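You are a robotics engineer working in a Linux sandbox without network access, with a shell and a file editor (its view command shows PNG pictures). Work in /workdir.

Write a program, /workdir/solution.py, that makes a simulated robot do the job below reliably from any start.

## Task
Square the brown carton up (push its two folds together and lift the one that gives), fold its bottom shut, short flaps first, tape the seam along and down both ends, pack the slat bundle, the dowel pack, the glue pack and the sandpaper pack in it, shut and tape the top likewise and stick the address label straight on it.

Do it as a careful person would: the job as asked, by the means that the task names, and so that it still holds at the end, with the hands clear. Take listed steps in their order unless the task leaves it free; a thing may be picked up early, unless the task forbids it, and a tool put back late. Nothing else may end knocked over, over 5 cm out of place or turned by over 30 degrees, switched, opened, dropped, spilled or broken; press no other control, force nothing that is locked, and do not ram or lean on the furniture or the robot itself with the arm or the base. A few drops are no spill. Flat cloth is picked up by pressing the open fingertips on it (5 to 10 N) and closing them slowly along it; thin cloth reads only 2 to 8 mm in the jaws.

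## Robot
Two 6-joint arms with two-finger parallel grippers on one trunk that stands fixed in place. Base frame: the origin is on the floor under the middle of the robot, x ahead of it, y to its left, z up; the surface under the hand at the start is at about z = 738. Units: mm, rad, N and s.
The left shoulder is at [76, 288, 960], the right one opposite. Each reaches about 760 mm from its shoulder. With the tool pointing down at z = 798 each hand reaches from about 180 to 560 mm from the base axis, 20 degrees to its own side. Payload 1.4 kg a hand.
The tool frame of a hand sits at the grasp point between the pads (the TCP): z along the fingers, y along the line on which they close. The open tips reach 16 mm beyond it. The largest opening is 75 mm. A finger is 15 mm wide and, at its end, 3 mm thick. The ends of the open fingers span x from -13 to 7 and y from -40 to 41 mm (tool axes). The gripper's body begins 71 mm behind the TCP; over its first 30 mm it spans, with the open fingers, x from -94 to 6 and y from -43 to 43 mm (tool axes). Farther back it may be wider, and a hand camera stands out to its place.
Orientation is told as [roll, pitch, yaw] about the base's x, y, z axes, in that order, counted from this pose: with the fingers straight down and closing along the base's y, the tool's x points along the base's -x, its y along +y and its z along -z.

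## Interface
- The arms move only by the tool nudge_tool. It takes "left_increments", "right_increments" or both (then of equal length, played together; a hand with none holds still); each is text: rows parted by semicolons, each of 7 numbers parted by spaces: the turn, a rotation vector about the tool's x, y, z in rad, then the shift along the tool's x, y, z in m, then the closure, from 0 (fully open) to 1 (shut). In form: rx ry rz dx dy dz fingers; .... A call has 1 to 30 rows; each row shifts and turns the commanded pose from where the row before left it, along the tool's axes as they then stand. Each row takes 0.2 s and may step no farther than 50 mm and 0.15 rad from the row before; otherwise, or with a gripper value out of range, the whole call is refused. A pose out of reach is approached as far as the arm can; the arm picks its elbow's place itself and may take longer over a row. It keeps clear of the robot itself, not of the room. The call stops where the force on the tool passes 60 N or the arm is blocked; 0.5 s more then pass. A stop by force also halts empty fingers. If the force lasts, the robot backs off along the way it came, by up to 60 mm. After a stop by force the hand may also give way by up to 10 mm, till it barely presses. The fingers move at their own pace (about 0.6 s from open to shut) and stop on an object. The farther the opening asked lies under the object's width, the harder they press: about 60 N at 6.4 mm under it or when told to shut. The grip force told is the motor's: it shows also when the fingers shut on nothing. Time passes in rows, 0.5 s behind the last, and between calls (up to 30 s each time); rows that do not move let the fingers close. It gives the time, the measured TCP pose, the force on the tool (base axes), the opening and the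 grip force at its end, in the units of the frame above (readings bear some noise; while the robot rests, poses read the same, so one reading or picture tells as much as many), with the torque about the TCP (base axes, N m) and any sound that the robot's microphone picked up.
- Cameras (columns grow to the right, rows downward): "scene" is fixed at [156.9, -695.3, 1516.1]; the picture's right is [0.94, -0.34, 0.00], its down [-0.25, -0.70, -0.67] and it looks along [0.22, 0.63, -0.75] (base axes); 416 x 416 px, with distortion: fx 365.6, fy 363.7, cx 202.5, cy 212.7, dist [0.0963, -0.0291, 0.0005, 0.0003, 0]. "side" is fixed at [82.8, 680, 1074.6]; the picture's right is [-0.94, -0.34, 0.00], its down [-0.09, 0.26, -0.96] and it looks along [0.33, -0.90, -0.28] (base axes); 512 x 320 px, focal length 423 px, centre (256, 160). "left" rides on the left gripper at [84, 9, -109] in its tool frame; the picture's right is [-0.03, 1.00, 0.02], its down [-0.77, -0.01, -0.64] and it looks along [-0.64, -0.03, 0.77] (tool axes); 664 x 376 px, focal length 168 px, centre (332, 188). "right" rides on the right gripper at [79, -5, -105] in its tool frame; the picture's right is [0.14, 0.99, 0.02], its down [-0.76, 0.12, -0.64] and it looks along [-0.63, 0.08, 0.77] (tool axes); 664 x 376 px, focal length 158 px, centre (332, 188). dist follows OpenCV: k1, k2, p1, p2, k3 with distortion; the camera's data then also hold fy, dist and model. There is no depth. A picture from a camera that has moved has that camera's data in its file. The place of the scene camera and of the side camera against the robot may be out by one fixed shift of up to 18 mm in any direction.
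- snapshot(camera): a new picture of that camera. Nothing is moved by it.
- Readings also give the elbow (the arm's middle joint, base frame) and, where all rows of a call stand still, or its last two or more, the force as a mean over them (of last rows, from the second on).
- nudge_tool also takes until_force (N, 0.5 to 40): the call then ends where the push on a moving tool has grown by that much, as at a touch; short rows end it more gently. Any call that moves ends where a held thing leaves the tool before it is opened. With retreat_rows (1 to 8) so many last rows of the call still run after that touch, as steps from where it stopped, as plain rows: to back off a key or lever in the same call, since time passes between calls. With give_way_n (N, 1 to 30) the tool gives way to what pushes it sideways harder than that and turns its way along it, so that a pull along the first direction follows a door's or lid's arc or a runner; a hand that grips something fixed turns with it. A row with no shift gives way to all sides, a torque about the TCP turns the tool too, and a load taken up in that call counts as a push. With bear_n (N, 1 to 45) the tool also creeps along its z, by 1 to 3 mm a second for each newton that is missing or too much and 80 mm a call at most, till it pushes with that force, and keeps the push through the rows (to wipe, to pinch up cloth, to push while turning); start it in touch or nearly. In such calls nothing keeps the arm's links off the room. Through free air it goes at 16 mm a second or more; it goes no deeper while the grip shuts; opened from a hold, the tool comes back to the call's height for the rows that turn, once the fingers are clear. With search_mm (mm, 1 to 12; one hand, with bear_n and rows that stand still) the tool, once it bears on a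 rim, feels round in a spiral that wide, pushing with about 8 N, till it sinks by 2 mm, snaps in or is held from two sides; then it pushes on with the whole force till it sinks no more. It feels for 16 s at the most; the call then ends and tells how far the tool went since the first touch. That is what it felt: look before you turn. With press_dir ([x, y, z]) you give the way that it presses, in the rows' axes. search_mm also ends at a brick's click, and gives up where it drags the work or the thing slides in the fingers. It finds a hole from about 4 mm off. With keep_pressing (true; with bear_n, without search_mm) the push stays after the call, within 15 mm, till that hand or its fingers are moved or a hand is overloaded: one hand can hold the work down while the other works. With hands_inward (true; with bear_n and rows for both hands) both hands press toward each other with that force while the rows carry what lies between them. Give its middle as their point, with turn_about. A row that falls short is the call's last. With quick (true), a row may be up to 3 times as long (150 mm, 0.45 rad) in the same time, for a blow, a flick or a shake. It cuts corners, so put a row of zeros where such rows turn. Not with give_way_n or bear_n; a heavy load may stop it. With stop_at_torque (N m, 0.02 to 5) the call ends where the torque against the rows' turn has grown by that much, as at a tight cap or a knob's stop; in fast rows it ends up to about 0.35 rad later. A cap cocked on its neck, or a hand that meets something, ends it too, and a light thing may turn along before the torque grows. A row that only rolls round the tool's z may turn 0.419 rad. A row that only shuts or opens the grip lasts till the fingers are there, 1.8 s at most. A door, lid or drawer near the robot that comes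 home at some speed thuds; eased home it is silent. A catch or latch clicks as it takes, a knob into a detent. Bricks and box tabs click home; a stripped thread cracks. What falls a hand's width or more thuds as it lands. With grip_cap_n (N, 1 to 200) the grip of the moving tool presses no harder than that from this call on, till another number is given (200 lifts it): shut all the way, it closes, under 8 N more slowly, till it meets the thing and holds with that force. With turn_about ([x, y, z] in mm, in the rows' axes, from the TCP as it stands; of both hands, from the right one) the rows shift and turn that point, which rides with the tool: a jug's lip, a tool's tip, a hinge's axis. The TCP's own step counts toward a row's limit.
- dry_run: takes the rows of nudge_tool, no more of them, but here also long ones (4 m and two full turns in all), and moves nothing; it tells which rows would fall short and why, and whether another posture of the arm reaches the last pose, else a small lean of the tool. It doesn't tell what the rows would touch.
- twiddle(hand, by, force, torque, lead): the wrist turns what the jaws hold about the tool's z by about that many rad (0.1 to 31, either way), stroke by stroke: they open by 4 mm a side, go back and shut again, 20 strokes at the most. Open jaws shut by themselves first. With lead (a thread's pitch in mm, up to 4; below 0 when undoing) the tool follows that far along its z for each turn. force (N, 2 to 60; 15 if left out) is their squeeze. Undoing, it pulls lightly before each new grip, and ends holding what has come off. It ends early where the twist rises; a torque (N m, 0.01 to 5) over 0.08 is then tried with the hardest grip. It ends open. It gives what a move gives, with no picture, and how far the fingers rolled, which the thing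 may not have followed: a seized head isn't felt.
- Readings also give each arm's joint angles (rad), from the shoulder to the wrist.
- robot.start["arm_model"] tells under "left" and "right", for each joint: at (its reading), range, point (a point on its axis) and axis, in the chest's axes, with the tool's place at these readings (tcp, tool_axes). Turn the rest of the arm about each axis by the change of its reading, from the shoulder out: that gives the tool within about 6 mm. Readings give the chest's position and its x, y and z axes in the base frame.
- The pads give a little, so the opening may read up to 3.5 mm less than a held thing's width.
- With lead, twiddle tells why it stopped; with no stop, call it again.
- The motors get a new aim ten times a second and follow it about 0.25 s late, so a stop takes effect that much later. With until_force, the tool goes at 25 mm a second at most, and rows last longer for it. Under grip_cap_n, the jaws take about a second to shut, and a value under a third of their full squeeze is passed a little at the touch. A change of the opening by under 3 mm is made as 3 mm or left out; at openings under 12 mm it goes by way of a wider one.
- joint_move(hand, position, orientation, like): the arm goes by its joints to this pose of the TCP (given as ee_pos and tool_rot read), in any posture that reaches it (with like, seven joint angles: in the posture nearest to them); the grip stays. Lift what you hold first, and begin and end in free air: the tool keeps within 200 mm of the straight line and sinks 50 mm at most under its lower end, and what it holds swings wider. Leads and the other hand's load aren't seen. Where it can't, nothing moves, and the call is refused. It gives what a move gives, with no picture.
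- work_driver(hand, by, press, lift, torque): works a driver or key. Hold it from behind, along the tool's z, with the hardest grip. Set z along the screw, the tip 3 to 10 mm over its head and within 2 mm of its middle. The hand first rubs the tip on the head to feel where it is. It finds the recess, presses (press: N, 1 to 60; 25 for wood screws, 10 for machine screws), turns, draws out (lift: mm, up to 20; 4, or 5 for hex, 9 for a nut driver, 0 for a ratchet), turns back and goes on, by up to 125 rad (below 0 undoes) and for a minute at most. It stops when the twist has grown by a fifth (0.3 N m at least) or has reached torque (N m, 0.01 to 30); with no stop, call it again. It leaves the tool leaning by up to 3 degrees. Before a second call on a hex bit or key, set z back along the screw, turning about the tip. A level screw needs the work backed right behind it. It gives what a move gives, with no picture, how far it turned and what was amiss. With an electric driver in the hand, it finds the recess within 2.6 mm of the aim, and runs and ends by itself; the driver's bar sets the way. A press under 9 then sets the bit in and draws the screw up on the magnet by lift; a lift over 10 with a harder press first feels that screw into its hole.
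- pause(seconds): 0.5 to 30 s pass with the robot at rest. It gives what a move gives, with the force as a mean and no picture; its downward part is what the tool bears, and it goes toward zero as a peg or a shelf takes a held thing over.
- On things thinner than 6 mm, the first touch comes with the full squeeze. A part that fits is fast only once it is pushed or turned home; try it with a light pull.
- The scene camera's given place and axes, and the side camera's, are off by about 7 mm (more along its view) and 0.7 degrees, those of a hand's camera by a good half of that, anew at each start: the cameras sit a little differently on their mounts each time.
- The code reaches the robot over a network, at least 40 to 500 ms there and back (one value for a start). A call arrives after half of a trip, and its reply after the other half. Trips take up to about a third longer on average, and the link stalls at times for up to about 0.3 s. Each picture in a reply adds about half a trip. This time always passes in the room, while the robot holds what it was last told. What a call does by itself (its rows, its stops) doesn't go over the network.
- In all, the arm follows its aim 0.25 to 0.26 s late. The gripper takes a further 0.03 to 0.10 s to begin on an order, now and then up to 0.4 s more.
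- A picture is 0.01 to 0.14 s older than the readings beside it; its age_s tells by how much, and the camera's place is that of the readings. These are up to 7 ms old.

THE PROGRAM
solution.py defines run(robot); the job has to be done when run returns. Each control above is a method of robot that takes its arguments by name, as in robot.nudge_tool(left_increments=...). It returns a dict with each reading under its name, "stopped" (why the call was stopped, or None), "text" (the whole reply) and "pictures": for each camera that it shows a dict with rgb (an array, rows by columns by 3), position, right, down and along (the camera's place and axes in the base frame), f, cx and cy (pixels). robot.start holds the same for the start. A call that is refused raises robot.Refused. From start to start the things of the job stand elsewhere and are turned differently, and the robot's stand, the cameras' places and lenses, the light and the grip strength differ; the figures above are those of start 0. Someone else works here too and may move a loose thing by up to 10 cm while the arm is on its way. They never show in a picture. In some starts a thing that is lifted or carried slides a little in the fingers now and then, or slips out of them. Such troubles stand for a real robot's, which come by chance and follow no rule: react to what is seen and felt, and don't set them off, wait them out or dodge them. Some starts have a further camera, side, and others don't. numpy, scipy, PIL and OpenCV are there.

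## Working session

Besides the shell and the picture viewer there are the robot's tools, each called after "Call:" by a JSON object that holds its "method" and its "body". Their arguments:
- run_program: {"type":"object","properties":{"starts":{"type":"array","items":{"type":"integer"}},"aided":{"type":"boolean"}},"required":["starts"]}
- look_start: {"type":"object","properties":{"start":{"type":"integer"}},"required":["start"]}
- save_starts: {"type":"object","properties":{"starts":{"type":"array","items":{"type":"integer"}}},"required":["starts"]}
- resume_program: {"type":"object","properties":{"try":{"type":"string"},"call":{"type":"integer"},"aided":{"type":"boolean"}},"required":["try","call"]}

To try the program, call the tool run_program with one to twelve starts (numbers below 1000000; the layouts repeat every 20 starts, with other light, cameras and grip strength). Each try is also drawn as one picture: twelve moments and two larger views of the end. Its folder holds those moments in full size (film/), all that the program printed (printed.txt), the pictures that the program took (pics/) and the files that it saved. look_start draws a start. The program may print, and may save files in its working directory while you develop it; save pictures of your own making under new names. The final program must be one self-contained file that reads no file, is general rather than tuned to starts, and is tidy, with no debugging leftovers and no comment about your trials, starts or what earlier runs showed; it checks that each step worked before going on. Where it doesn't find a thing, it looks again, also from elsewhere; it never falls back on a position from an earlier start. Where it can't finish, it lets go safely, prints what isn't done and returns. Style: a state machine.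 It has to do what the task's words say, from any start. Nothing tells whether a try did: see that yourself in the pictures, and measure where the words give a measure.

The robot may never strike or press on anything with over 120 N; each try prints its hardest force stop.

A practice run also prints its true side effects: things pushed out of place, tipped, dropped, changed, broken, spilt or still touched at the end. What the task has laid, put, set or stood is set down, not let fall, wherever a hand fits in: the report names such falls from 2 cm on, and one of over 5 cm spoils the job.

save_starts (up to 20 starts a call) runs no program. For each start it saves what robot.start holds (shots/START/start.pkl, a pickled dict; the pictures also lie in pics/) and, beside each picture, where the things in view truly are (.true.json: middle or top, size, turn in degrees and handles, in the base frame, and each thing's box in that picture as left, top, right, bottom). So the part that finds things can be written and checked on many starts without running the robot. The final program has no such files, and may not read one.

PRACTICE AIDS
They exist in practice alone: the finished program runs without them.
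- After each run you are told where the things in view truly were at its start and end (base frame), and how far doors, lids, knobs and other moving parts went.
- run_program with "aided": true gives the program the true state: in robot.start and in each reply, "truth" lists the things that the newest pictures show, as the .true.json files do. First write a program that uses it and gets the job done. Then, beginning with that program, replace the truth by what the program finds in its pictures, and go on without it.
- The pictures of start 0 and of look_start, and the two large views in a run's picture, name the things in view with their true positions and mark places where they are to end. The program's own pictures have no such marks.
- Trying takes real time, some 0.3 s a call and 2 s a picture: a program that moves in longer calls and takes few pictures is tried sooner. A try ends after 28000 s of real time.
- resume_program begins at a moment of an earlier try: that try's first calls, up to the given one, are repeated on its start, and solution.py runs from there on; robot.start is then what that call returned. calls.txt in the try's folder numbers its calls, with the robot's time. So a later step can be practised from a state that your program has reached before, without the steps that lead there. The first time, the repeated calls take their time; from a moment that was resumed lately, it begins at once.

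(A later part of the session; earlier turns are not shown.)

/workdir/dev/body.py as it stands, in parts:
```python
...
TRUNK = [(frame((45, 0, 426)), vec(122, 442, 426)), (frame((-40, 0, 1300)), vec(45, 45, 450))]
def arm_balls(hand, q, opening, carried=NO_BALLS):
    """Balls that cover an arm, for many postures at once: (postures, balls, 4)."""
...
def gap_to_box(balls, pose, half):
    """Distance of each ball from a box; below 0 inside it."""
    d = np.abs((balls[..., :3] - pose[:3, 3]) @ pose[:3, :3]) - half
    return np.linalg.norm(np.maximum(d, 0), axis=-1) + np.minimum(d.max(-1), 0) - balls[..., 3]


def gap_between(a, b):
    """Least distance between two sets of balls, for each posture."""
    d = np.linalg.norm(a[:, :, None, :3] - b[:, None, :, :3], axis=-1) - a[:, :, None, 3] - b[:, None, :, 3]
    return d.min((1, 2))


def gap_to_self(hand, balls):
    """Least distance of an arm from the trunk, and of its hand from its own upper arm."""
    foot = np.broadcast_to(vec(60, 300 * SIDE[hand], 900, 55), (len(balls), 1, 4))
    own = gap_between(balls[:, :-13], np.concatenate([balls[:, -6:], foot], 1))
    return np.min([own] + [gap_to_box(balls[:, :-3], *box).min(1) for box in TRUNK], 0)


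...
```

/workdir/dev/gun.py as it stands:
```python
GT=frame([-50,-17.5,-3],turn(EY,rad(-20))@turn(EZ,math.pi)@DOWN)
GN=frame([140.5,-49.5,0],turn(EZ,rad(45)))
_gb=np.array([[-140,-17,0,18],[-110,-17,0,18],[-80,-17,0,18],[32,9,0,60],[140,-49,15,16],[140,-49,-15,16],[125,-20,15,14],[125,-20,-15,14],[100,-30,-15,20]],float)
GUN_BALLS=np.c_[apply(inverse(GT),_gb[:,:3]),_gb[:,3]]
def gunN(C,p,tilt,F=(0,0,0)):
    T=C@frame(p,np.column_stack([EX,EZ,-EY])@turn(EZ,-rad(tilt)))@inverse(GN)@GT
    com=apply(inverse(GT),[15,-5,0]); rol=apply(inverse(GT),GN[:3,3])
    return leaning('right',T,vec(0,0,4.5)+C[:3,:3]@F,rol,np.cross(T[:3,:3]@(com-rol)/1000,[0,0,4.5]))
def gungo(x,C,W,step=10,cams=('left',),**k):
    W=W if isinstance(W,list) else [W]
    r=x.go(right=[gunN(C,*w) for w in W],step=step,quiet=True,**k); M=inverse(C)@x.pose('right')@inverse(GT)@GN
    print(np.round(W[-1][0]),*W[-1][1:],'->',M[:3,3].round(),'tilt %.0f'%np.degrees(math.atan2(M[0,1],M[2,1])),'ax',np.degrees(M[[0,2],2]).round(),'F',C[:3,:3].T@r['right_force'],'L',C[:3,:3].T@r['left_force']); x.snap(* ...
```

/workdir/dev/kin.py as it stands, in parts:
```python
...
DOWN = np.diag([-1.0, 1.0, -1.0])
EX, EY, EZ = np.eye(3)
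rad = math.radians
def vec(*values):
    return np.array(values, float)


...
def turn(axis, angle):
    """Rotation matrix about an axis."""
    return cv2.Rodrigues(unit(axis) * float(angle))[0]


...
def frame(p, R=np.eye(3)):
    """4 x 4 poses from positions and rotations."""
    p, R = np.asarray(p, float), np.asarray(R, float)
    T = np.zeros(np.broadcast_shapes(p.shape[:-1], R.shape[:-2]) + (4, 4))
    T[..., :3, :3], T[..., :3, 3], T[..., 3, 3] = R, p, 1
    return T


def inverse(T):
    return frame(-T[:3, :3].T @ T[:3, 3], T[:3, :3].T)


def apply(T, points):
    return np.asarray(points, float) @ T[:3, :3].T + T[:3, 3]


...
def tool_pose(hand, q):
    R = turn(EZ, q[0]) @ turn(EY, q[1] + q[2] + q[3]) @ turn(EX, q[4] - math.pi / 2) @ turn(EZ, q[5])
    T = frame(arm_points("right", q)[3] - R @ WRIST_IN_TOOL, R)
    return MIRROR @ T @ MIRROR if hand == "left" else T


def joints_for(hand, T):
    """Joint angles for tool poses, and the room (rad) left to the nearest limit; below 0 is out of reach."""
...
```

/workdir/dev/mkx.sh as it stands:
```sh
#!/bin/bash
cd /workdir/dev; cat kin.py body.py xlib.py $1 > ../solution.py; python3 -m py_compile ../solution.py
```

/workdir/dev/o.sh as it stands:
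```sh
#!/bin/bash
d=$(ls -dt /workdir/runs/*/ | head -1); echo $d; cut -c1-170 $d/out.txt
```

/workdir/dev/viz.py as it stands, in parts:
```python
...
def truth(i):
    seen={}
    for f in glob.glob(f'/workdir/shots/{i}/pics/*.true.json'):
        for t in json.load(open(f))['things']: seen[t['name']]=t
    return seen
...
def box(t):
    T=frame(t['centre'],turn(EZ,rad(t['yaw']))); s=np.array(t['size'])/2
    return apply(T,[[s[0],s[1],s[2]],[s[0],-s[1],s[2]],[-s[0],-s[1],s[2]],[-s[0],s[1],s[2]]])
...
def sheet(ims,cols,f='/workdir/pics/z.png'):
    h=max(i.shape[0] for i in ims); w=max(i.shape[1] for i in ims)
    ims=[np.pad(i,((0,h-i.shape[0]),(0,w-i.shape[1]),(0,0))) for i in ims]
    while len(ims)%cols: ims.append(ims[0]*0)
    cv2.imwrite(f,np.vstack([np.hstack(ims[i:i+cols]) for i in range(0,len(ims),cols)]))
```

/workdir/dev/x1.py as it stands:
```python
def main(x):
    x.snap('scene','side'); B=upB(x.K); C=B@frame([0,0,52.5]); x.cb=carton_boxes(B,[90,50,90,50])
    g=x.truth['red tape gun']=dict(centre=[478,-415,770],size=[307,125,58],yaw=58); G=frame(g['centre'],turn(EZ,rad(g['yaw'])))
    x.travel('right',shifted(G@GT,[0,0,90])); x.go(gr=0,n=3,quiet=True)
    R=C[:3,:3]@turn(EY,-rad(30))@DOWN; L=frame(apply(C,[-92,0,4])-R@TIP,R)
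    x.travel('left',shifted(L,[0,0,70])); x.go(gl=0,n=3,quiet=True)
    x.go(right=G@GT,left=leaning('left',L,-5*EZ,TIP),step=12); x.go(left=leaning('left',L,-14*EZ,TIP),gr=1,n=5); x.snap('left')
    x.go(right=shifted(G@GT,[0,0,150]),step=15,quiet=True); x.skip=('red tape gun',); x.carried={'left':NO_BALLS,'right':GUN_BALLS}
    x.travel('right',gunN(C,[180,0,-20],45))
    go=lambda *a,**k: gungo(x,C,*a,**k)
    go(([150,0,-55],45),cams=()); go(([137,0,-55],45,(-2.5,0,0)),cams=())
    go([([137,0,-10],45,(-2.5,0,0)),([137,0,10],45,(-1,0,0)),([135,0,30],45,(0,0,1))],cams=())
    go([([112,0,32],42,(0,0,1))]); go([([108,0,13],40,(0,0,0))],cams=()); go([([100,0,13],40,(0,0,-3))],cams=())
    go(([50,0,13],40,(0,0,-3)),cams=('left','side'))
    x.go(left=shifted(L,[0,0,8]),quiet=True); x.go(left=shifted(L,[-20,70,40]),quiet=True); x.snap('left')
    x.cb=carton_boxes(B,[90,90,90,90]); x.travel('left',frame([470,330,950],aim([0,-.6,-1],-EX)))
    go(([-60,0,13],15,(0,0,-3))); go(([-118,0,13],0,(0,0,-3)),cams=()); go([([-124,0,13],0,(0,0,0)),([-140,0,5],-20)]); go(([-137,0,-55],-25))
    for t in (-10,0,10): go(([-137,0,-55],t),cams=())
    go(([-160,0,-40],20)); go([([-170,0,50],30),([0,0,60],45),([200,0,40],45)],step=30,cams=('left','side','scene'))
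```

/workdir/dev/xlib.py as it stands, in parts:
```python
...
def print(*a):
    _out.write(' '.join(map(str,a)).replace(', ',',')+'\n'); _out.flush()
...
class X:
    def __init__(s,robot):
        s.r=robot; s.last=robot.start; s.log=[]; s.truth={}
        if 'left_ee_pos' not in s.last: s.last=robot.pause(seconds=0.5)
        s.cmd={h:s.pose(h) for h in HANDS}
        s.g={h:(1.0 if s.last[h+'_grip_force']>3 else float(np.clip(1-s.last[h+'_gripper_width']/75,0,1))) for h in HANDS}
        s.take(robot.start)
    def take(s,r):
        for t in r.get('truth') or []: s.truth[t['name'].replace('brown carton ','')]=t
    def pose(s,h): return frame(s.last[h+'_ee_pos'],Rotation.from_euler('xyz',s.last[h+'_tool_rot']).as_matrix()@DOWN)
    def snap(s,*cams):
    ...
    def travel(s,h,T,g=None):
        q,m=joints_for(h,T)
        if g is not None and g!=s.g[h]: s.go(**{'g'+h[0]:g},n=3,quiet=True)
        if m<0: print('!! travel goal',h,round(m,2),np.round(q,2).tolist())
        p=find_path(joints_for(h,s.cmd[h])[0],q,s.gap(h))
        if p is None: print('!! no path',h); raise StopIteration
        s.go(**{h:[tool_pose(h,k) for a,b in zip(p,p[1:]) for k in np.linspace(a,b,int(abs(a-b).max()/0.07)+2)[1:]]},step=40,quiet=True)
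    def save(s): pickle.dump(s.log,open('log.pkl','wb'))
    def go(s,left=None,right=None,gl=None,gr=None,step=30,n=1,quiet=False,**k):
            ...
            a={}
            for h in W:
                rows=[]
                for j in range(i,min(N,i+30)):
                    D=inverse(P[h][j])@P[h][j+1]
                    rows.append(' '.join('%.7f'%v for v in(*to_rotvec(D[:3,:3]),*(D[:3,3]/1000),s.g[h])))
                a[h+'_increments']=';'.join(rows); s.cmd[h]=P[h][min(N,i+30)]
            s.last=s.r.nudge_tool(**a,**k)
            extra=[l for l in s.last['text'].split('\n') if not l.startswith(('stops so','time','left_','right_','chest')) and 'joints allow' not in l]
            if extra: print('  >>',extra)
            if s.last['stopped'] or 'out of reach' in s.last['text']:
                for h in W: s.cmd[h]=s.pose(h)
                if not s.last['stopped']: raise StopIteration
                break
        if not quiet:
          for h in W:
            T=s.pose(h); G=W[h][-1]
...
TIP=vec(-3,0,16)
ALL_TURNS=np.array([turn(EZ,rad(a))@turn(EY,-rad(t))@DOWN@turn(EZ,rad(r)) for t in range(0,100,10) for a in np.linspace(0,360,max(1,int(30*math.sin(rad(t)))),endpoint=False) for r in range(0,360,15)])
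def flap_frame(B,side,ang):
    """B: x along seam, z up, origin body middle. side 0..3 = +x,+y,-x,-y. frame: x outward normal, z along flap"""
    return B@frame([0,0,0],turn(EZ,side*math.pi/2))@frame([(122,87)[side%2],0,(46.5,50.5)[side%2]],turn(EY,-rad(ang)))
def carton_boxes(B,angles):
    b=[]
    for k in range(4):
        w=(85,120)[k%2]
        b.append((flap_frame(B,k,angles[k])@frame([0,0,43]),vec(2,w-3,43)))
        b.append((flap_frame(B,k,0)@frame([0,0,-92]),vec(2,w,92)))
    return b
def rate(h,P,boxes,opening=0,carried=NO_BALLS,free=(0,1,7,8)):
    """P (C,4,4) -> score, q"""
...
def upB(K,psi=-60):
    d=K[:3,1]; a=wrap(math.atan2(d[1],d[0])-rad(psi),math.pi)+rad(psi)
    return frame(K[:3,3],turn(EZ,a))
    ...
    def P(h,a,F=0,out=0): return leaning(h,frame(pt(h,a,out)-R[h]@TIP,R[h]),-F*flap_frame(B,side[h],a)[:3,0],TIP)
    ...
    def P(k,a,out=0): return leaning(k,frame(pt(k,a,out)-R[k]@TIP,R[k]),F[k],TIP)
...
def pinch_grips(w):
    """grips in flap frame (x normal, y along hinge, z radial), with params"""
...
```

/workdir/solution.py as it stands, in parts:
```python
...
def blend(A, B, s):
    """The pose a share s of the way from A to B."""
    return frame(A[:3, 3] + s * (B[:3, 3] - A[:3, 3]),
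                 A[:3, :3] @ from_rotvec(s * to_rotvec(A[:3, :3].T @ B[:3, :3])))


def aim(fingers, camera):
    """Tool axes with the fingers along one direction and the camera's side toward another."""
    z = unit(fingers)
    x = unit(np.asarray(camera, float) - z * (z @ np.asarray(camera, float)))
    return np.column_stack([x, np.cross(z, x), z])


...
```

```bash
cd /workdir/dev; sed -i "s/frame(\[470,330,950\],aim(\[0,-.6,-1\],-EX))/frame([400,400,1080],aim([.5,-.4,-1],[-.2,1,0]))/" x1.py; ./mkx.sh "gun.py x1.py"; python3 fake.py 037; cat > t5.py <<'E'
import os; os.chdir('/tmp/fake')
exec(''.join(open('/workdir/dev/%s.py'%k).read() for k in('kin','body','xlib','gun'))); del print
C=frame([366,-7,930],turn(EZ,rad(-59))); q=joints_for('right',gunN(C,[-137,0,-55],-25))[0]; B=arm_balls('right',q,22,GUN_BALLS); print(B[0,:4])
E
python3 t5.py
```

```text
43:  !! self [-43.8 177.9   9.3]
47:  !! self [-50.6 177.9   6.4]
51:  !! self [-50.6 177.9   6.4]
54:  !! self [-37.7 177.9  22.3]
57:  !! self [ -8.7 177.9  32.3]
fake done
[[ 167.7  321.8 1023.5   18. ]
 [ 181.7  297.  1014.    18. ]
 [ 195.6  272.2 1004.4   18. ]
 [ 251.2  172.2  993.3   60. ]]
```

```bash
cd /workdir/dev; cat > lay.py <<'E'
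from viz import *
LAY={}
for i in range(20):
    t=truth(i)
    for f in sorted(glob.glob('/workdir/runs/00*_start%d/log.pkl'%i)):
        for l in pickle.load(open(f,'rb')):
            for k in (l.get('truth') or []) if isinstance(l,dict) else []: t.setdefault(k['name'],k)
    LAY[i]=t
pickle.dump(LAY,open('/workdir/dev/lay.pkl','wb'))
ims=[]
for i,t in LAY.items():
    im=np.full((300,400,3),255,np.uint8); P=lambda p:np.c_[200-np.atleast_2d(p)[:,1]*.29,285-np.atleast_2d(p)[:,0]*.29].astype(np.int32)
    cv2.fillPoly(im,[P([[167,442],[167,-442],[-50,-442],[-50,442]])],(210,210,210))
    for xx in (400,600): cv2.polylines(im,[P([[xx,700],[xx,-700]])],0,(230,230,230))
    cv2.polylines(im,[P([[0,0],[900,0]])],0,(230,230,230))
    for y in (300,-300): cv2.circle(im,tuple(P([60,y])[0]),8,(0,0,0),-1)
    for n,k in t.items():
        if n=='brown carton': C=frame(k['centre'],turn(EZ,rad(k['yaw']+90))); cv2.polylines(im,[P(apply(C,[[136,120,0],[136,-290,0],[-136,-290,0],[-136,120,0]]))],1,(30,100,160))
        elif 'size' in k and 'centre' in k: cv2.polylines(im,[P(box(k))],1,(0,0,255) if 'gun' in n else (255,0,0) if 'feeder' in n else (0,130,0) if 'pack' in n or 'slat' in n else (0,0,0))
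    cv2.putText(im,str(i),(3,15),0,.55,(0,0,0)); im[-1]=0; im[:,-1]=0; ims.append(im)
    print(i,[n for n in ('gun','feeder','leaflet') if not any(n in k for k in t)],end=' ')
print({n for t in LAY.values() for n in t if 'carton' not in n})
sheet(ims,4)
E
python3 lay.py
```

```text
0 ['leaflet'] 1 ['gun', 'feeder', 'leaflet'] 2 ['feeder', 'leaflet'] 3 ['feeder', 'leaflet'] 4 ['gun', 'feeder', 'leaflet'] 5 ['leaflet'] 6 ['feeder', 'leaflet'] 7 ['gun', 'feeder', 'leaflet'] 8 ['feeder', 'leaflet'] 9 ['feeder', 'leaflet'] 10 ['feeder', 'leaflet'] 11 ['gun', 'feeder', 'leaflet'] 12 ['gun', 'feeder', 'leaflet'] 13 ['gun', 'feeder', 'leaflet'] 14 [] 15 ['feeder', 'leaflet'] 16 ['feeder', 'leaflet'] 17 ['gun', 'leaflet'] 18 ['gun', 'feeder', 'leaflet'] 19 ['feeder', 'leaflet'] {'address label', 'sandpaper pack', 'dowel pack', 'glue pack', 'slat bundle', 'red tape gun', 'label feeder'}
```

View /workdir/pics/z.png

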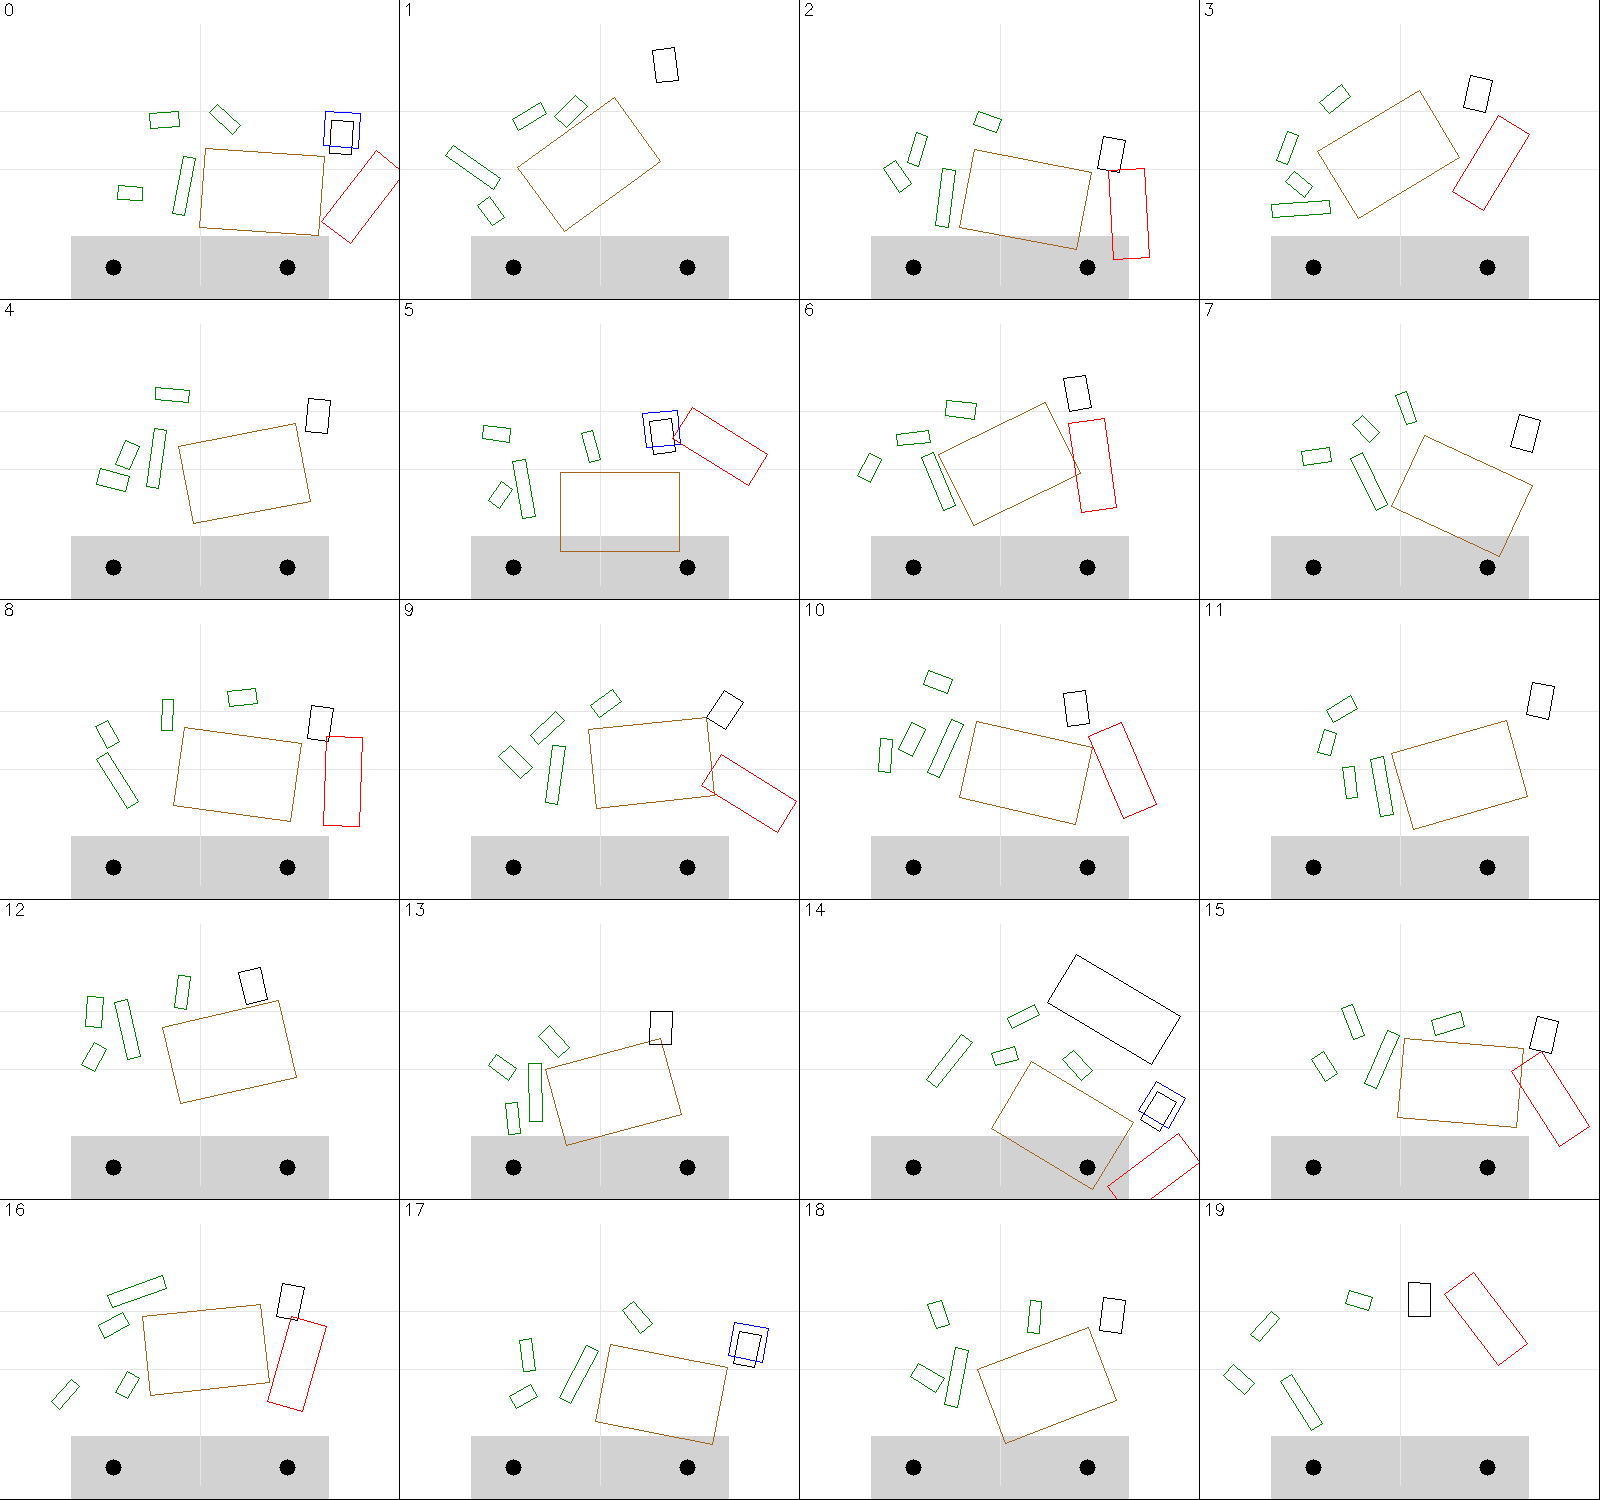

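```bash
cd /workdir/dev; cat > t5.py <<'E'
import os,sys; os.chdir('/tmp/fake')
exec(''.join(open('/workdir/dev/%s.py'%k).read() for k in('kin','body','xlib','gun'))); del print
W=[([160,0,-55],45),([137,0,25],40),([60,0,13],40),([-100,0,13],25),([-124,0,13],10),([-137,0,0],-15),([-137,0,-60],-20),([-137,0,-60],10),([-160,0,-50],20)]
def ev(h,cx,cy,psi,beta,z):
    o='left' if h=='right' else 'right'
    GT=frame([-50,-17.5,-3],turn(EY,rad(-beta))@turn(EZ,math.pi)@DOWN); GB=np.c_[apply(inverse(GT),_gb[:,:3]),_gb[:,3]]
    C=frame([cx,cy,z],turn(EZ,rad(psi))); P=np.array([C@frame(p,np.column_stack([EX,EZ,-EY])@turn(EZ,-rad(t)))@inverse(GN)@GT for p,t in W]); q,m=joints_for(h,P)
    if m.min()<.05: return -1,'r'
    RB=arm_balls(h,q,22,GB); gs=gap_to_self(h,RB).min()
    if gs<5: return gs,'s'
    r=[(m.min()*100,'r'),(gs,'s')]
    for name,ks,pts,op in(('1',(0,1,2),((-90,0),(-40,0)),75),('2',range(3,len(W)),((0,40),(70,0)),0)):
        best=-99
        for p in pts:
            TT=ALL_TURNS[::3] if not op else np.array([C[:3,:3]@turn(EY,rad(t))@turn(EZ,k)@DOWN for t in range(-60,61,10) for k in (0,math.pi,.4,-.4,math.pi+.4,math.pi-.4)])
            S,ql=rate(o,frame(apply(C,[*p,0])-TT@TIP,TT),[(C@frame([0,0,-100]),vec(124,89,100))],op)
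            I=np.flatnonzero(S>8)
            if len(I): LB=arm_balls(o,ql[I],op); best=max(best,np.array([gap_between(LB,RB[k][None]) for k in ks]).min(0).max()-10)
        r.append((best,name))
    return min(r)
for h,psis in(('right',(-65,-55,-45,-35,-25)),('left',(-90,-105,-120,-135,-150,-165,180))):
  for beta in (0,20,40):
    print(h,beta)
    for cx in (520,460,400,340):
        o=[]
        for cy in (150,75,0,-75,-150):
            b=max((min(ev(h,cx,cy,p,beta,z) for z in (930,846)),p) for p in psis); o.append('%4.0f%s %4d'%(*b[0],b[1]))
        print(' ',cx,' |'.join(o))
E
time python3 t5.py
```

```text
right 0
  520   -1r  -25 |  -1r  -25 |  -1r  -25 |  -1r  -25 |  -1r  -25
  460   -1r  -55 |  -1r  -65 |  -1r  -25 |  -1r  -25 |  -1r  -25
  400   -1r  -55 |  -1r  -65 | -16s  -35 |  -2s  -45 |  -1r  -25
  340   -1r  -55 |  -1r  -65 | -16s  -55 | -232  -65 |  -1r  -25
right 20
  520   -1r  -25 |  -1r  -25 |  -1r  -25 |  -1r  -25 |  -1r  -25
  460   -1r  -25 |  -1r  -25 |  -1r  -25 |   3s  -35 |   7s  -45
  400   -1r  -45 |  -1r  -55 |  -1r  -65 | -12s  -45 |   02  -55
  340   -1r  -45 |  -1r  -55 |  -1r  -65 | -22s  -55 | -202  -65
right 40
  520   -1r  -25 |  -1r  -25 |  -1r  -25 |  -1r  -25 |  -1r  -25
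  460   -1r  -25 |  -1r  -25 |  -1r  -25 |  -1r  -25 |  -1r  -25
  400   -1r  -25 |  -1r  -45 |  -1r  -45 |  -1r  -65 |  -7s  -45
  340   -1r  -35 |  -1r  -35 |  -1r  -45 |  -1r  -55 |  -1r  -65
left 0
  520   -1r  180 |  -1r  180 |  -1r  180 |  -1r  180 |  -1r  180
  460   -1r  180 |  -1r  180 |  -1r  180 |  -1r  180 |  -1r  180
  400   -1r  180 |  -1r  180 |  -1r  180 |  -1r  180 |  -1r  180
  340   -1r  180 |  -1r  180 |  -1r  180 |  -1r  180 |  -1r  180
left 20
  520   -1r  180 |  -1r  180 |  -1r  180 |  -1r  180 |  -1r  180
  460   -1r  180 |  -1r  180 |  -1r  180 |  -1r  180 |  -1r  180
  400   -1r  180 |  -1r  180 |  -1r  180 |  -1r  180 |  -1r  180
  340   -1r  180 |  -1r  180 |  -1r  180 |  -1r  180 |  -1r  180
left 40
  520   -1r  180 |  -1r  180 |  -1r  180 |  -1r  180 |  -1r  180
  460   -1r  180 |  -1r  180 |  -1r  180 |  -1r  180 |  -1r  180
  400   -1r  180 |  -1r  180 |  -1r  180 |  -1r  180 |  -1r  180
  340   -1r  180 |  -1r  180 |  -1r  180 |  -1r  180 |  -1r  180
real	1m2.502s
user	0m55.728s
sys	0m5.545s
```

```bash
cd /workdir/dev; sed -i "s/return -1,'r'/return -200+m.min()*100,'r'/; s/for beta in (0,20,40)/for beta in (0,20)/" t5.py; python3 t5.py
```

```text
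right 0
  520  -422  -35 | -182  -35 |  -92  -35 | -112  -45 | -242  -55
  460  -372  -25 |  -42  -25 |  -22  -35 | -232  -55 | -302  -65
  400  -16s  -25 | -16s  -35 | -16s  -35 | -212  -55 | -202  -65
  340  -25s  -45 | -16s  -55 | -16s  -55 | -232  -65 | -16s  -65
right 20
  520 -266r  -45 |-197r  -45 | -272  -45 | -112  -45 |  -42  -45
  460 -211r  -35 | -362  -35 |  -22  -35 |   3s  -35 |   7s  -45
  400  -14s  -35 |  -1s  -45 |  -3s  -45 | -12s  -45 |   02  -55
  340  -49s  -35 | -35s  -45 | -16s  -55 | -22s  -55 | -202  -65
left 0
  520  -991 -105 | -861 -120 | -661 -135 | -491 -135 | -531 -135
  460  -861 -120 | -661 -135 | -481 -135 | -451 -135 | -481 -135
  400  -691 -135 | -401 -150 | -391 -150 | -401 -135 | -391 -150
  340  -401 -135 | -391 -135 | -411 -135 | -391 -135 | -391 -135
left 20
  520  -991  -90 | -861 -120 | -661 -120 |-212r -120 |-280r -135
  460  -861 -120 | -661 -120 | -481 -135 | -481 -135 |-197r -135
  400  -691 -120 | -441 -135 | -481 -135 | -441 -135 | -511 -135
  340  -401 -135 | -391 -135 | -411 -135 | -44s -150 | -451 -150
```

```bash
cd /workdir/dev; sed -i "s/frame(\[400,400,1080\],aim(\[.5,-.4,-1\],\[-.2,1,0\]))/tool_pose('left',[-1.2,.2,1.3,1.0,2.2,-1.0])/" x1.py; ./mkx.sh "gun.py x1.py"; python3 fake.py 037
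```

```text
43:  !! self [-16.4 180.5   9.3]
47:  !! self [-40.1 180.5   6.4]
51:  !! self [-40.1 180.5   6.4]
54:  !! self [ -4.3 180.5  22.3]
fake done
```

```bash
cd /workdir/dev; cat > t6.py <<'E'
import os; os.chdir('/tmp/fake')
exec(''.join(open('/workdir/dev/%s.py'%k).read() for k in('kin','body','xlib','gun'))); del print
C=frame([366,-7,930],turn(EZ,rad(-59))); q=joints_for('right',gunN(C,[-137,0,-55],-25))[0]; B=arm_balls('right',q,22,GUN_BALLS)
for ql in ([-1.2,.2,1.3,1.0,2.2,-1.0],[-1.2,-.3,2,1.0,2.2,-1.0],[-1.2,-.6,2.2,1.0,2.2,-1.0],[-1.8,-.1,2,1.0,2.2,-1.0],[-.5,-.6,2,1.0,2.2,-1.0]):
    L=arm_balls('left',ql,75); d=np.linalg.norm(B[0,:,None,:3]-L[0,None,:,:3],axis=-1)-B[0,:,None,3]-L[0,None,:,3]; i,j=np.unravel_index(d.argmin(),d.shape); print(d.min(),i,B[0,i],j,L[0,j],tool_pose('left',ql)[:3,3])
E
python3 t6.py
```

```text
-26.491760431014733 36 [  41.9  291.8 1071.9   42. ] 37 [  74.8  338.2 1063.5   42. ] [  87.7  724.  1132.2]
-65.9818046151635 36 [  41.9  291.8 1071.9   42. ] 37 [  55.9  289.6 1060.9   42. ] [  31.8  580.2 1061.2]
-53.18313915761992 31 [  34.3  260.4 1023.    38. ] 37 [  45.6  263.1 1047.2   42. ] [  10.9  526.6 1058.5]
-59.4270038938909 36 [  41.9  291.8 1071.9   42. ] 37 [  57.9  309.2 1065.1   42. ] [-125.1  530.4 1013.3]
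-52.27697042410279 36 [  41.9  291.8 1071.9   42. ] 37 [  25.2  281.  1047.2   42. ] [ 183.6  513.2 1125. ]
```

```bash
cd /workdir/dev; python3 - <<'E'
s=open('x1.py').read()
s=s.replace("    x.snap('scene','side'); B=upB(x.K); C=","""    x.snap('scene','side'); B=upB(x.K); x.cb=carton_boxes(B,[90,48,90,53]); G,PP=pinch_grips(117); T=flap_frame(B,1,48)@G[PP.index((75,102,1))]
    x.travel('right',frame([330,-330,1000],aim([.4,0,-1],-EX)))
    x.travel('left',T@frame([0,0,-50]),.6); x.go(left=T,quiet=True); x.go(gl=1,n=4); B2=frame([420,0,877],turn(EZ,rad(-36)))
    x.go(left=[blend(B,B2,s)@inverse(B)@T for s in np.linspace(0,1,10)]); x.go(gl=.6,n=3,quiet=True); x.go(left=x.cmd['left']@frame([0,0,-50]),quiet=True)
    x.snap('side'); B=upB(x.K) if not hasattr(x.r,'rep') else B2; C=""")
s=s.replace("tool_pose('left',[-1.2,.2,1.3,1.0,2.2,-1.0])","tool_pose('left',[-.3,.5,1.3,1.0,.9,1.3])")
open('x1.py','w').write(s)
s=open('gun.py').read().replace("rad(-20)","rad(-10)"); open('gun.py','w').write(s)
s=open('xlib.py').read()
s=s.replace("            extra=[l for","            s.cmds[s.last['time']]=({k:v.tolist() for k,v in s.cmd.items()},dict(s.g))\n            extra=[l for").replace("s.log=[]; s.truth={}","s.log=[]; s.truth={}; s.cmds={}").replace("def save(s): ","def save(s): pickle.dump(s.cmds,open('cmds.pkl','wb')); ")
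s=s.replace("        s.take(robot.start)\n","        s.take(robot.start)\n        if 'CMD' in globals(): s.cmd={k:np.array(v) for k,v in CMD[0].items()}; s.g=CMD[1]\n")
open('xlib.py','w').write(s)
E
cat > cmd.py <<'E'
import sys,glob,pickle
d=glob.glob('/workdir/runs/%s*'%sys.argv[1])[0]; t=[float(l.split()[1]) for l in open(d+'/calls.txt') if l.split()[0]==sys.argv[2]][0]
c=pickle.load(open(d+'/cmds.pkl','rb')); open('/workdir/solution.py','a').write('\nCMD=%r\n'%(c[max(k for k in c if k<=t+.06)],))
E
./mkx.sh "gun.py x1.py"; python3 fake.py 037
```

```text
54:  !! self [ 81.2 201.4  -7.3]
58:  !! self [ 58.  201.4 -13. ]
62:  !! self [ 58.  201.4 -13. ]
fake done
```

```bash
cd /workdir/dev; cat > t6.py <<'E'
import os; os.chdir('/tmp/fake')
exec(''.join(open('/workdir/dev/%s.py'%k).read() for k in('kin','body','xlib','gun'))); del print
for z in (930,846):
 for psi in (-36,-42):
  for t in (-25,10):
    C=frame([420,0,z],turn(EZ,rad(psi))); q=joints_for('right',gunN(C,[-137,0,-55],t))[0]; B=arm_balls('right',q,22,GUN_BALLS)
    o=[]
    for b in TRUNK: g=gap_to_box(B[:,:-3],*b)[0]; o+=[g.min().round(),g.argmin(),B[0,g.argmin()]]
    print(z,psi,t,*o,gap_to_self('right',B),np.round(q,1))
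E
python3 t6.py
```

```text
930 -36 -25 89.0 35 [149.   47.9 965.3  24. ] -13.0 37 [  34.    23.6 1011.3   42. ] [-13.] [ 1.7  0.5  2.1 -1.   2.4 -1.2]
930 -36 10 139.0 4 [311.3  88.6 909.3  16. ] 58.0 37 [ 105.4  -43.7 1131.8   42. ] [58.4] [ 1.4  0.   2.2 -0.6  2.1 -0.6]
930 -42 -25 90.0 35 [155.   75.4 966.3  24. ] 1.0 37 [  43.6   63.6 1013.6   42. ] [0.8] [ 1.6  0.6  1.9 -0.9  2.5 -1.2]
930 -42 10 145.0 4 [318.2  98.1 906.7  16. ] 63.0 39 [ 103.2  -53.1 1161.1   36. ] [62.5] [ 1.4  0.1  2.  -0.5  2.2 -0.5]
846 -36 -25 4.0 35 [148.8  49.6 880.   24. ] -13.0 37 [ 33.8  25.5 926.1  42. ] [-13.2] [ 1.7  0.8  2.1 -1.3  2.4 -1.2]
846 -36 10 66.0 35 [203.8  20.3 934.1  24. ] 59.0 37 [ 106.   -40.5 1046.1   42. ] [59.] [ 1.4  0.2  2.3 -0.9  2.1 -0.6]
846 -42 -25 5.0 35 [154.9  77.4 881.2  24. ] 2.0 37 [ 43.5  65.8 928.6  42. ] [1.7] [ 1.6  0.9  1.9 -1.2  2.5 -1.2]
846 -42 10 66.0 35 [205.3  42.1 933.6  24. ] 62.0 40 [ 100.7  -67.3 1127.9   36. ] [62.3] [ 1.4  0.3  2.2 -0.9  2.2 -0.5]
```

```bash
cd /workdir/dev; sed -i "s/(\[-140,0,5\],-20)\]); go((\[-137,0,-55\],-25))/([-140,0,5],-16)]); go(([-137,0,-55],-16))/; s/for t in (-10,0,10)/for t in (-8,0,8,16)/; s/turn(EZ,rad(-36))/turn(EZ,rad(-39))/" x1.py; ./mkx.sh "gun.py x1.py"; python3 fake.py 037
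```

```text
53:  !! self [ 75.9 201.4   3.4]
57:  !! self [ 58.4 201.4   3.4]
fake done
```

Call:
{"method": "resume_program", "body": {"try": "037_start5", "call": 252, "aided": true}}

```text
start 5: the program ran to its end; ended at 486 s after 52 calls; force stops 0; side effects: tape gun is still touched; picture: runs/039_start5/film.png
truly, at the start (base frame, mm): brown carton middle [253.0, 16.0, 743.0], turned -90.0 degrees; slat bundle middle [331.0, 262.0, 752.0], turned -170.0 degrees; brown carton inside top [208.0, 16.0, 829.0], turned -90.0 degrees; dowel pack middle [310.0, 343.0, 756.0], turned -34.0 degrees; glue pack middle [477.0, 31.0, 757.0], turned 16.0 degrees; sandpaper pack middle [522.0, 357.0, 752.0], turned -97.0 degrees; address label middle [512.0, -216.0, 816.0], turned -84.0 degrees; brown carton back wall middle [253.0, -154.0, 752.0], turned to 178.0 degrees (shut 90.0, open 0.0); brown carton back top flap middle [347.0, -154.0, 752.0], turned to 0.0 degrees (shut 90.0, open 0.0); brown carton left wall middle [252.0, 51.0, 749.0], turned to 2.0 degrees (shut 90.0, open 0.0); brown carton front top flap middle [346.0, 16.0, 743.0], turned to 0.0 degrees (shut 90.0, open 0.0); brown carton back bottom flap middle [160.0, -154.0, 752.0], turned to 0.0 degrees (shut 90.0, open 0.0); brown carton left top flap middle [342.0, 51.0, 749.0], turned to 0.0 degrees (shut 90.0, open 0.0); brown carton front bottom flap middle [159.0, 15.0, 743.0], turned to 0.0 degrees (shut 90.0, open 0.0); brown carton left bottom flap middle [162.0, 51.0, 749.0], turned to 0.0 degrees (shut 90.0, open 0.0); label feeder middle [538.0, -213.0, 778.0], turned -84.0 degrees
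truly, at the end (base frame, mm): brown carton middle [369.0, -79.0, 877.0], turned -39.0 degrees; slat bundle middle [339.0, 345.0, 752.0], turned -178.0 degrees; brown carton inside top [424.0, -12.0, 922.0], turned -39.0 degrees; dowel pack middle [304.0, 389.0, 756.0], turned 2.0 degrees; glue pack middle [560.0, 56.0, 757.0], turned 50.0 degrees; sandpaper pack middle [522.0, 357.0, 752.0], turned -97.0 degrees; address label middle [512.0, -216.0, 816.0], turned -84.0 degrees; red tape gun middle [618.0, -157.0, 1109.0], turned 123.0 degrees; brown carton right bottom flap middle [489.0, -64.0, 914.0], turned to 102.9 degrees (shut 90.0, open 0.0); brown carton back wall middle [484.0, 51.0, 877.0], turned to 92.2 degrees (shut 90.0, open 0.0); brown carton back bottom flap middle [457.0, 17.0, 928.0], turned to 90.5 degrees (shut 90.0, open 0.0); carton leaflet middle [699.0, 120.0, 873.0], turned -82.0 degrees; brown carton front bottom flap middle [396.0, -46.0, 928.0], turned to 90.4 degrees (shut 90.0, open 0.0); brown carton left bottom flap middle [365.0, 35.0, 920.0], turned to 94.9 degrees (shut 90.0, open 0.0); brown carton left wall middle [332.0, 63.0, 877.0], turned to 87.8 degrees (shut 90.0, open 0.0); brown carton back top flap middle [483.0, 49.0, 783.0], turned to 2.6 degrees (shut 90.0, open 0.0)
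truly, parts that move: brown carton back wall turns from 90 (shut) to 0 (open) degrees: 178 at the start, 92.2 to 178 on the way, 92.2 at the end; brown carton back top flap turns from 90 (shut) to 0 (open) degrees: 0 at the start, 0 to 2.7 on the way, 2.6 at the end; brown carton left wall turns from 90 (shut) to 0 (open) degrees: 2 at the start, 2 to 87.8 on the way, 87.8 at the end; brown carton front top flap turns from 90 (shut) to 0 (open) degrees: 0 at the start, 0 to 2.1 on the way, 0.8 at the end; brown carton back bottom flap turns from 90 (shut) to 0 (open) degrees: 0 at the start, 0 to 90.6 on the way, 90.5 at the end; brown carton left top flap turns from 90 (shut) to 0 (open) degrees: 0 at the start, -0.5 to 0 on the way, -0.5 at the end; brown carton front bottom flap turns from 90 (shut) to 0 (open) degrees: 0 at the start, 0 to 90.4 on the way, 90.4 at the end; brown carton left bottom flap turns from 90 (shut) to 0 (open) degrees: 0 at the start, 0 to 95 on the way, 94.9 at the end
```

```bash
cd /workdir; cat > dev/c.sh <<'E'
tail -n +$2 /workdir/runs/$1*/calls.txt | sed 's/\.[0-9] s / /; s/nudge_tool/n/; s/snapshot/S/' | tr '\n' ';'
E
chmod +x dev/c.sh; dev/o.sh | sed 's/lbf=95 lw=88 rbf=103//; s/ w 0.0//'; dev/c.sh 039 275; python3 dev/sheet.py - 3 540 left 335-400
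```

```text
/workdir/runs/039_start5/
   snap 0 scene K[366  -7 877] rpy[ 31   0 180] bbf=48 fbf=53 
   snap 1 side K[366  -7 877] rpy[ 31   0 180] bbf=48 fbf=53 
l t405 [345,101,972] err [2,3,-4] [0,1,0] F [0,0,1] w 2.6 
l t408 [362,91,972] err [0,1,-3] [1,0,-1] F [-1,1,0] w 2.6 
   snap 2 side K[416  -3 877] rpy[ 50   0 180] bbf=48 btf=3 fbf=53 
l t428 [341,67,954] err [14,-9,26] [-3,-4,0] F [-1,0,6] w 74.9 
r t428 [466,-467,770] err [0,0,3] [0,0,0] F [0,0,1] w 74.9 
l t429 [339,67,940] err [38,-30,39] [-8,-10,0] F [1,0,10] w 74.4 
r t429 [466,-466,769] err [0,1,2] [0,0,0] F [-1,-1,2] w 22.1 
   snap 3 left K[416  -3 877] rpy[ 50   0 180] bbf=90 fbf=89 
[150   0 -55] 45 -> [153.   0. -51.] tilt 45 ax [-0. -0.] F [ 0.6  1.3 -3.4] L [ 0.8 -0.8  9.5]
[137   0 -55] 45 (-2.5,0,0) -> [137.  -1. -52.] tilt 46 ax [-0. -0.] F [ 3.1  0.  -4.1] L [-0.2  0.5 11.2]
[135   0  30] 45 (0,0,1) -> [139.   5.  41.] tilt 44 ax [-0. -2.] F [ 0.7  1.7 -3.6] L [ 0.5 -1.  11.1]
[112   0  32] 42 (0,0,1) -> [116.   7.  46.] tilt 42 ax [ 0. -2.] F [ 0.8  0.6 -3.6] L [ 0.3 -1.  10.6]
   snap 4 left K[416  -3 877] rpy[ 50   0 180] bbf=91 fbf=90 
  >> ['heard: rip']
[108   0  13] 40 (0,0,0) -> [111.   4.  24.] tilt 40 ax [-0. -2.] F [ 2.   1.1 -2.4] L [ 1.9 -1.3  9.6]
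[100   0  13] 40 (0,0,-3) -> [105.   4.  23.] tilt 40 ax [-0. -2.] F [ 0.5  0.  -1.5] L [0.7 0.1 9.5]
  >> ['heard: rip']
[50  0 13] 40 (0,0,-3) -> [58.  4. 24.] tilt 39 ax [-0. -1.] F [ 0.9 -0.4  1. ] L [ 1.2  0.2 10.6]
   snap 5 left K[417  -3 877] rpy[  50    0 -180] bbf=91 fbf=90 
   snap 6 side K[417  -3 877] rpy[  50    0 -180] bbf=91 fbf=90 
   snap 7 left K[417  -3 877] rpy[ 50   0 180] bbf=91 fbf=90 
  >> ['heard: rip,rip,rip']
[-60   0  13] 15 (0,0,-3) -> [-58.   4.  29.] tilt 16 ax [-0. -2.] F [-0.1  0.9 -0.4] L [-0.7 -0.1 -0.2]
   snap 8 left K[417  -3 877] rpy[ 50   0 180] bbf=90 fbf=90 
  >> ['heard: rip,rip']
[-118    0   13] 0 (0,0,-3) -> [-114.    0.   26.] tilt 0 ax [-1. -2.] F [-0.1  0.3 -1.2] L [-1.1 -0.6 -0.3]
  !! self [ 75.9 201.4   3.4]
[-140    0    5] -16 -> [-140.    3.   18.] tilt -16 ax [ 1. -1.] F [ 0.  -0.2 -2.2] L [-0.2 -0.9 -0.7]
   snap 9 left K[415  -4 877] rpy[ 50   0 180] bbf=90 btf=3 fbf=90 lbf=95 lw=88
  !! self [ 58.4 201.4   3.4]
[-137    0  -55] -16 -> [-142.    3.  -46.] tilt -16 ax [ 1. -1.] F [ 0.1  0.7 -3.4] L [-0.1 -1.4 -0.2]
   snap 10 left K[420  -8 877] rpy[  50    0 -180] bbf=90 btf=3 fbf=90 lbf=95 lw=88
[-137    0  -55] -8 -> [-143.    3.  -49.] tilt -7 ax [ 0. -1.] F [-0.5  0.8 -4.2] L [-0.  -0.1  0.3]
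[-137    0  -55] 0 -> [-142.    4.  -48.] tilt 0 ax [ 0. -1.] F [ 0.8 -0.4 -5. ] L [-0.7 -0.8 -0.2]
[-137    0  -55] 8 -> [-144.    3.  -49.] tilt 9 ax [ 0. -1.] F [ 0.4 -0.2 -4.7] L [-0.8 -0.6 -0.9]
[-137    0  -55] 16 -> [-145.    7.  -44.] tilt 17 ax [ 0. -2.] F [-0.9  1.4 -4.3] L [ 0.2 -0.4 -1. ]
[-160    0  -40] 20 -> [-162.    2.  -37.] tilt 20 ax [ 0. -1.] F [ 0.5 -0.8 -5.6] L [-1.3 -0.9 -0.4]
   snap 11 left K[426 -14 877] rpy[  51    0 -180] bbf=90 fbf=90 
  >> ['heard: snap']
[200   0  40] 45 -> [202.   1.  48.] tilt 44 ax [-0. -1.] F [-1.8 -1.9 -5.1] L [ 0.1 -0.6 -0.6]
   snap 12 left K[426 -14 877] rpy[  51    0 -180] bbf=90 fbf=90 
   snap 13 side K[426 -14 877] rpy[  51    0 -180] bbf=90 fbf=90 
   snap 14 scene K[426 -14 877] rpy[  51    0 -180] bbf=90 fbf=90 
275 445 n;276 448 n;277 449 n;278 449 S;279 451 n;280 452 n;281 454 n;282 454 S;283 454 S;284 455 n;285 456 n;286 457 S;287 462 n;288 466 n;289 466 S;290 469 n;291 472 n;292 472 S;293 474 n;294 474 S;295 476 n;296 477 n;297 478 n;298 479 n;299 480 n;300 481 S;301 485 n;302 485 S;303 485 S;304 486 S;/workdir/runs/039_start5 7
```

View /workdir/pics/z.png

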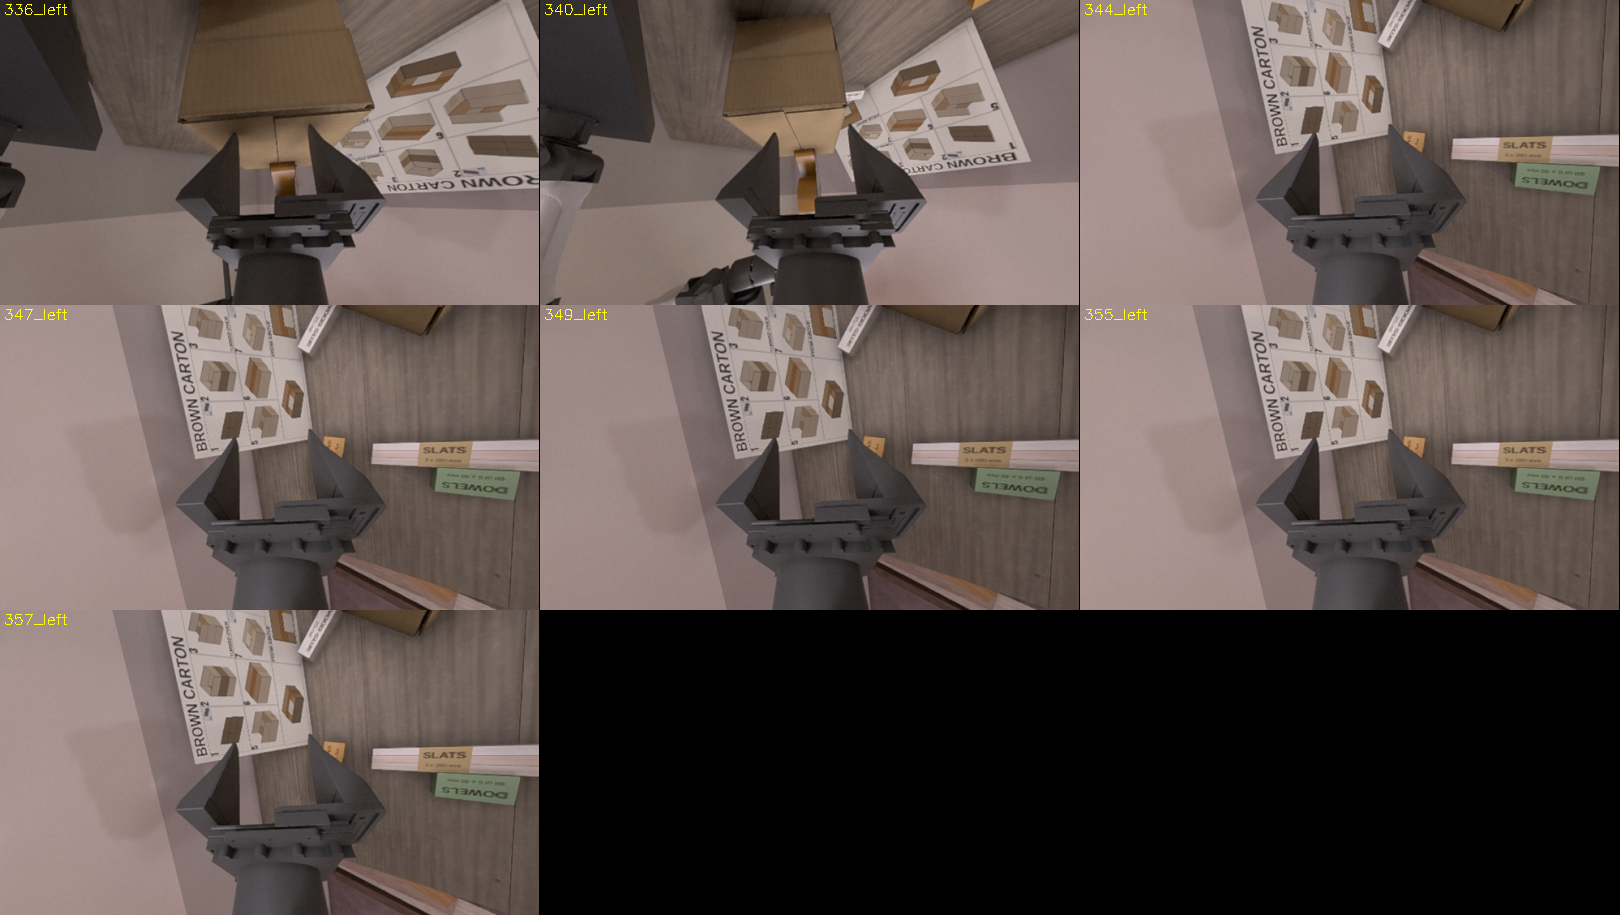

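```bash
cd /workdir/dev; python3 - <<'E'
from viz import *
L=pickle.load(open('/workdir/runs/039_start5/log.pkl','rb'))
f=lambda i,y0,y1,x0,x1,s:cv2.resize((255*(L[i]['pic']['rgb'][y0:y1,x0:x1,::-1]/255)**.7).astype(np.uint8),None,fx=s,fy=s,interpolation=cv2.INTER_CUBIC)
sheet([f(13,70,200,180,360,4),f(14,90,240,110,290,3.5)],2)
E
```

```text
(no output)
```

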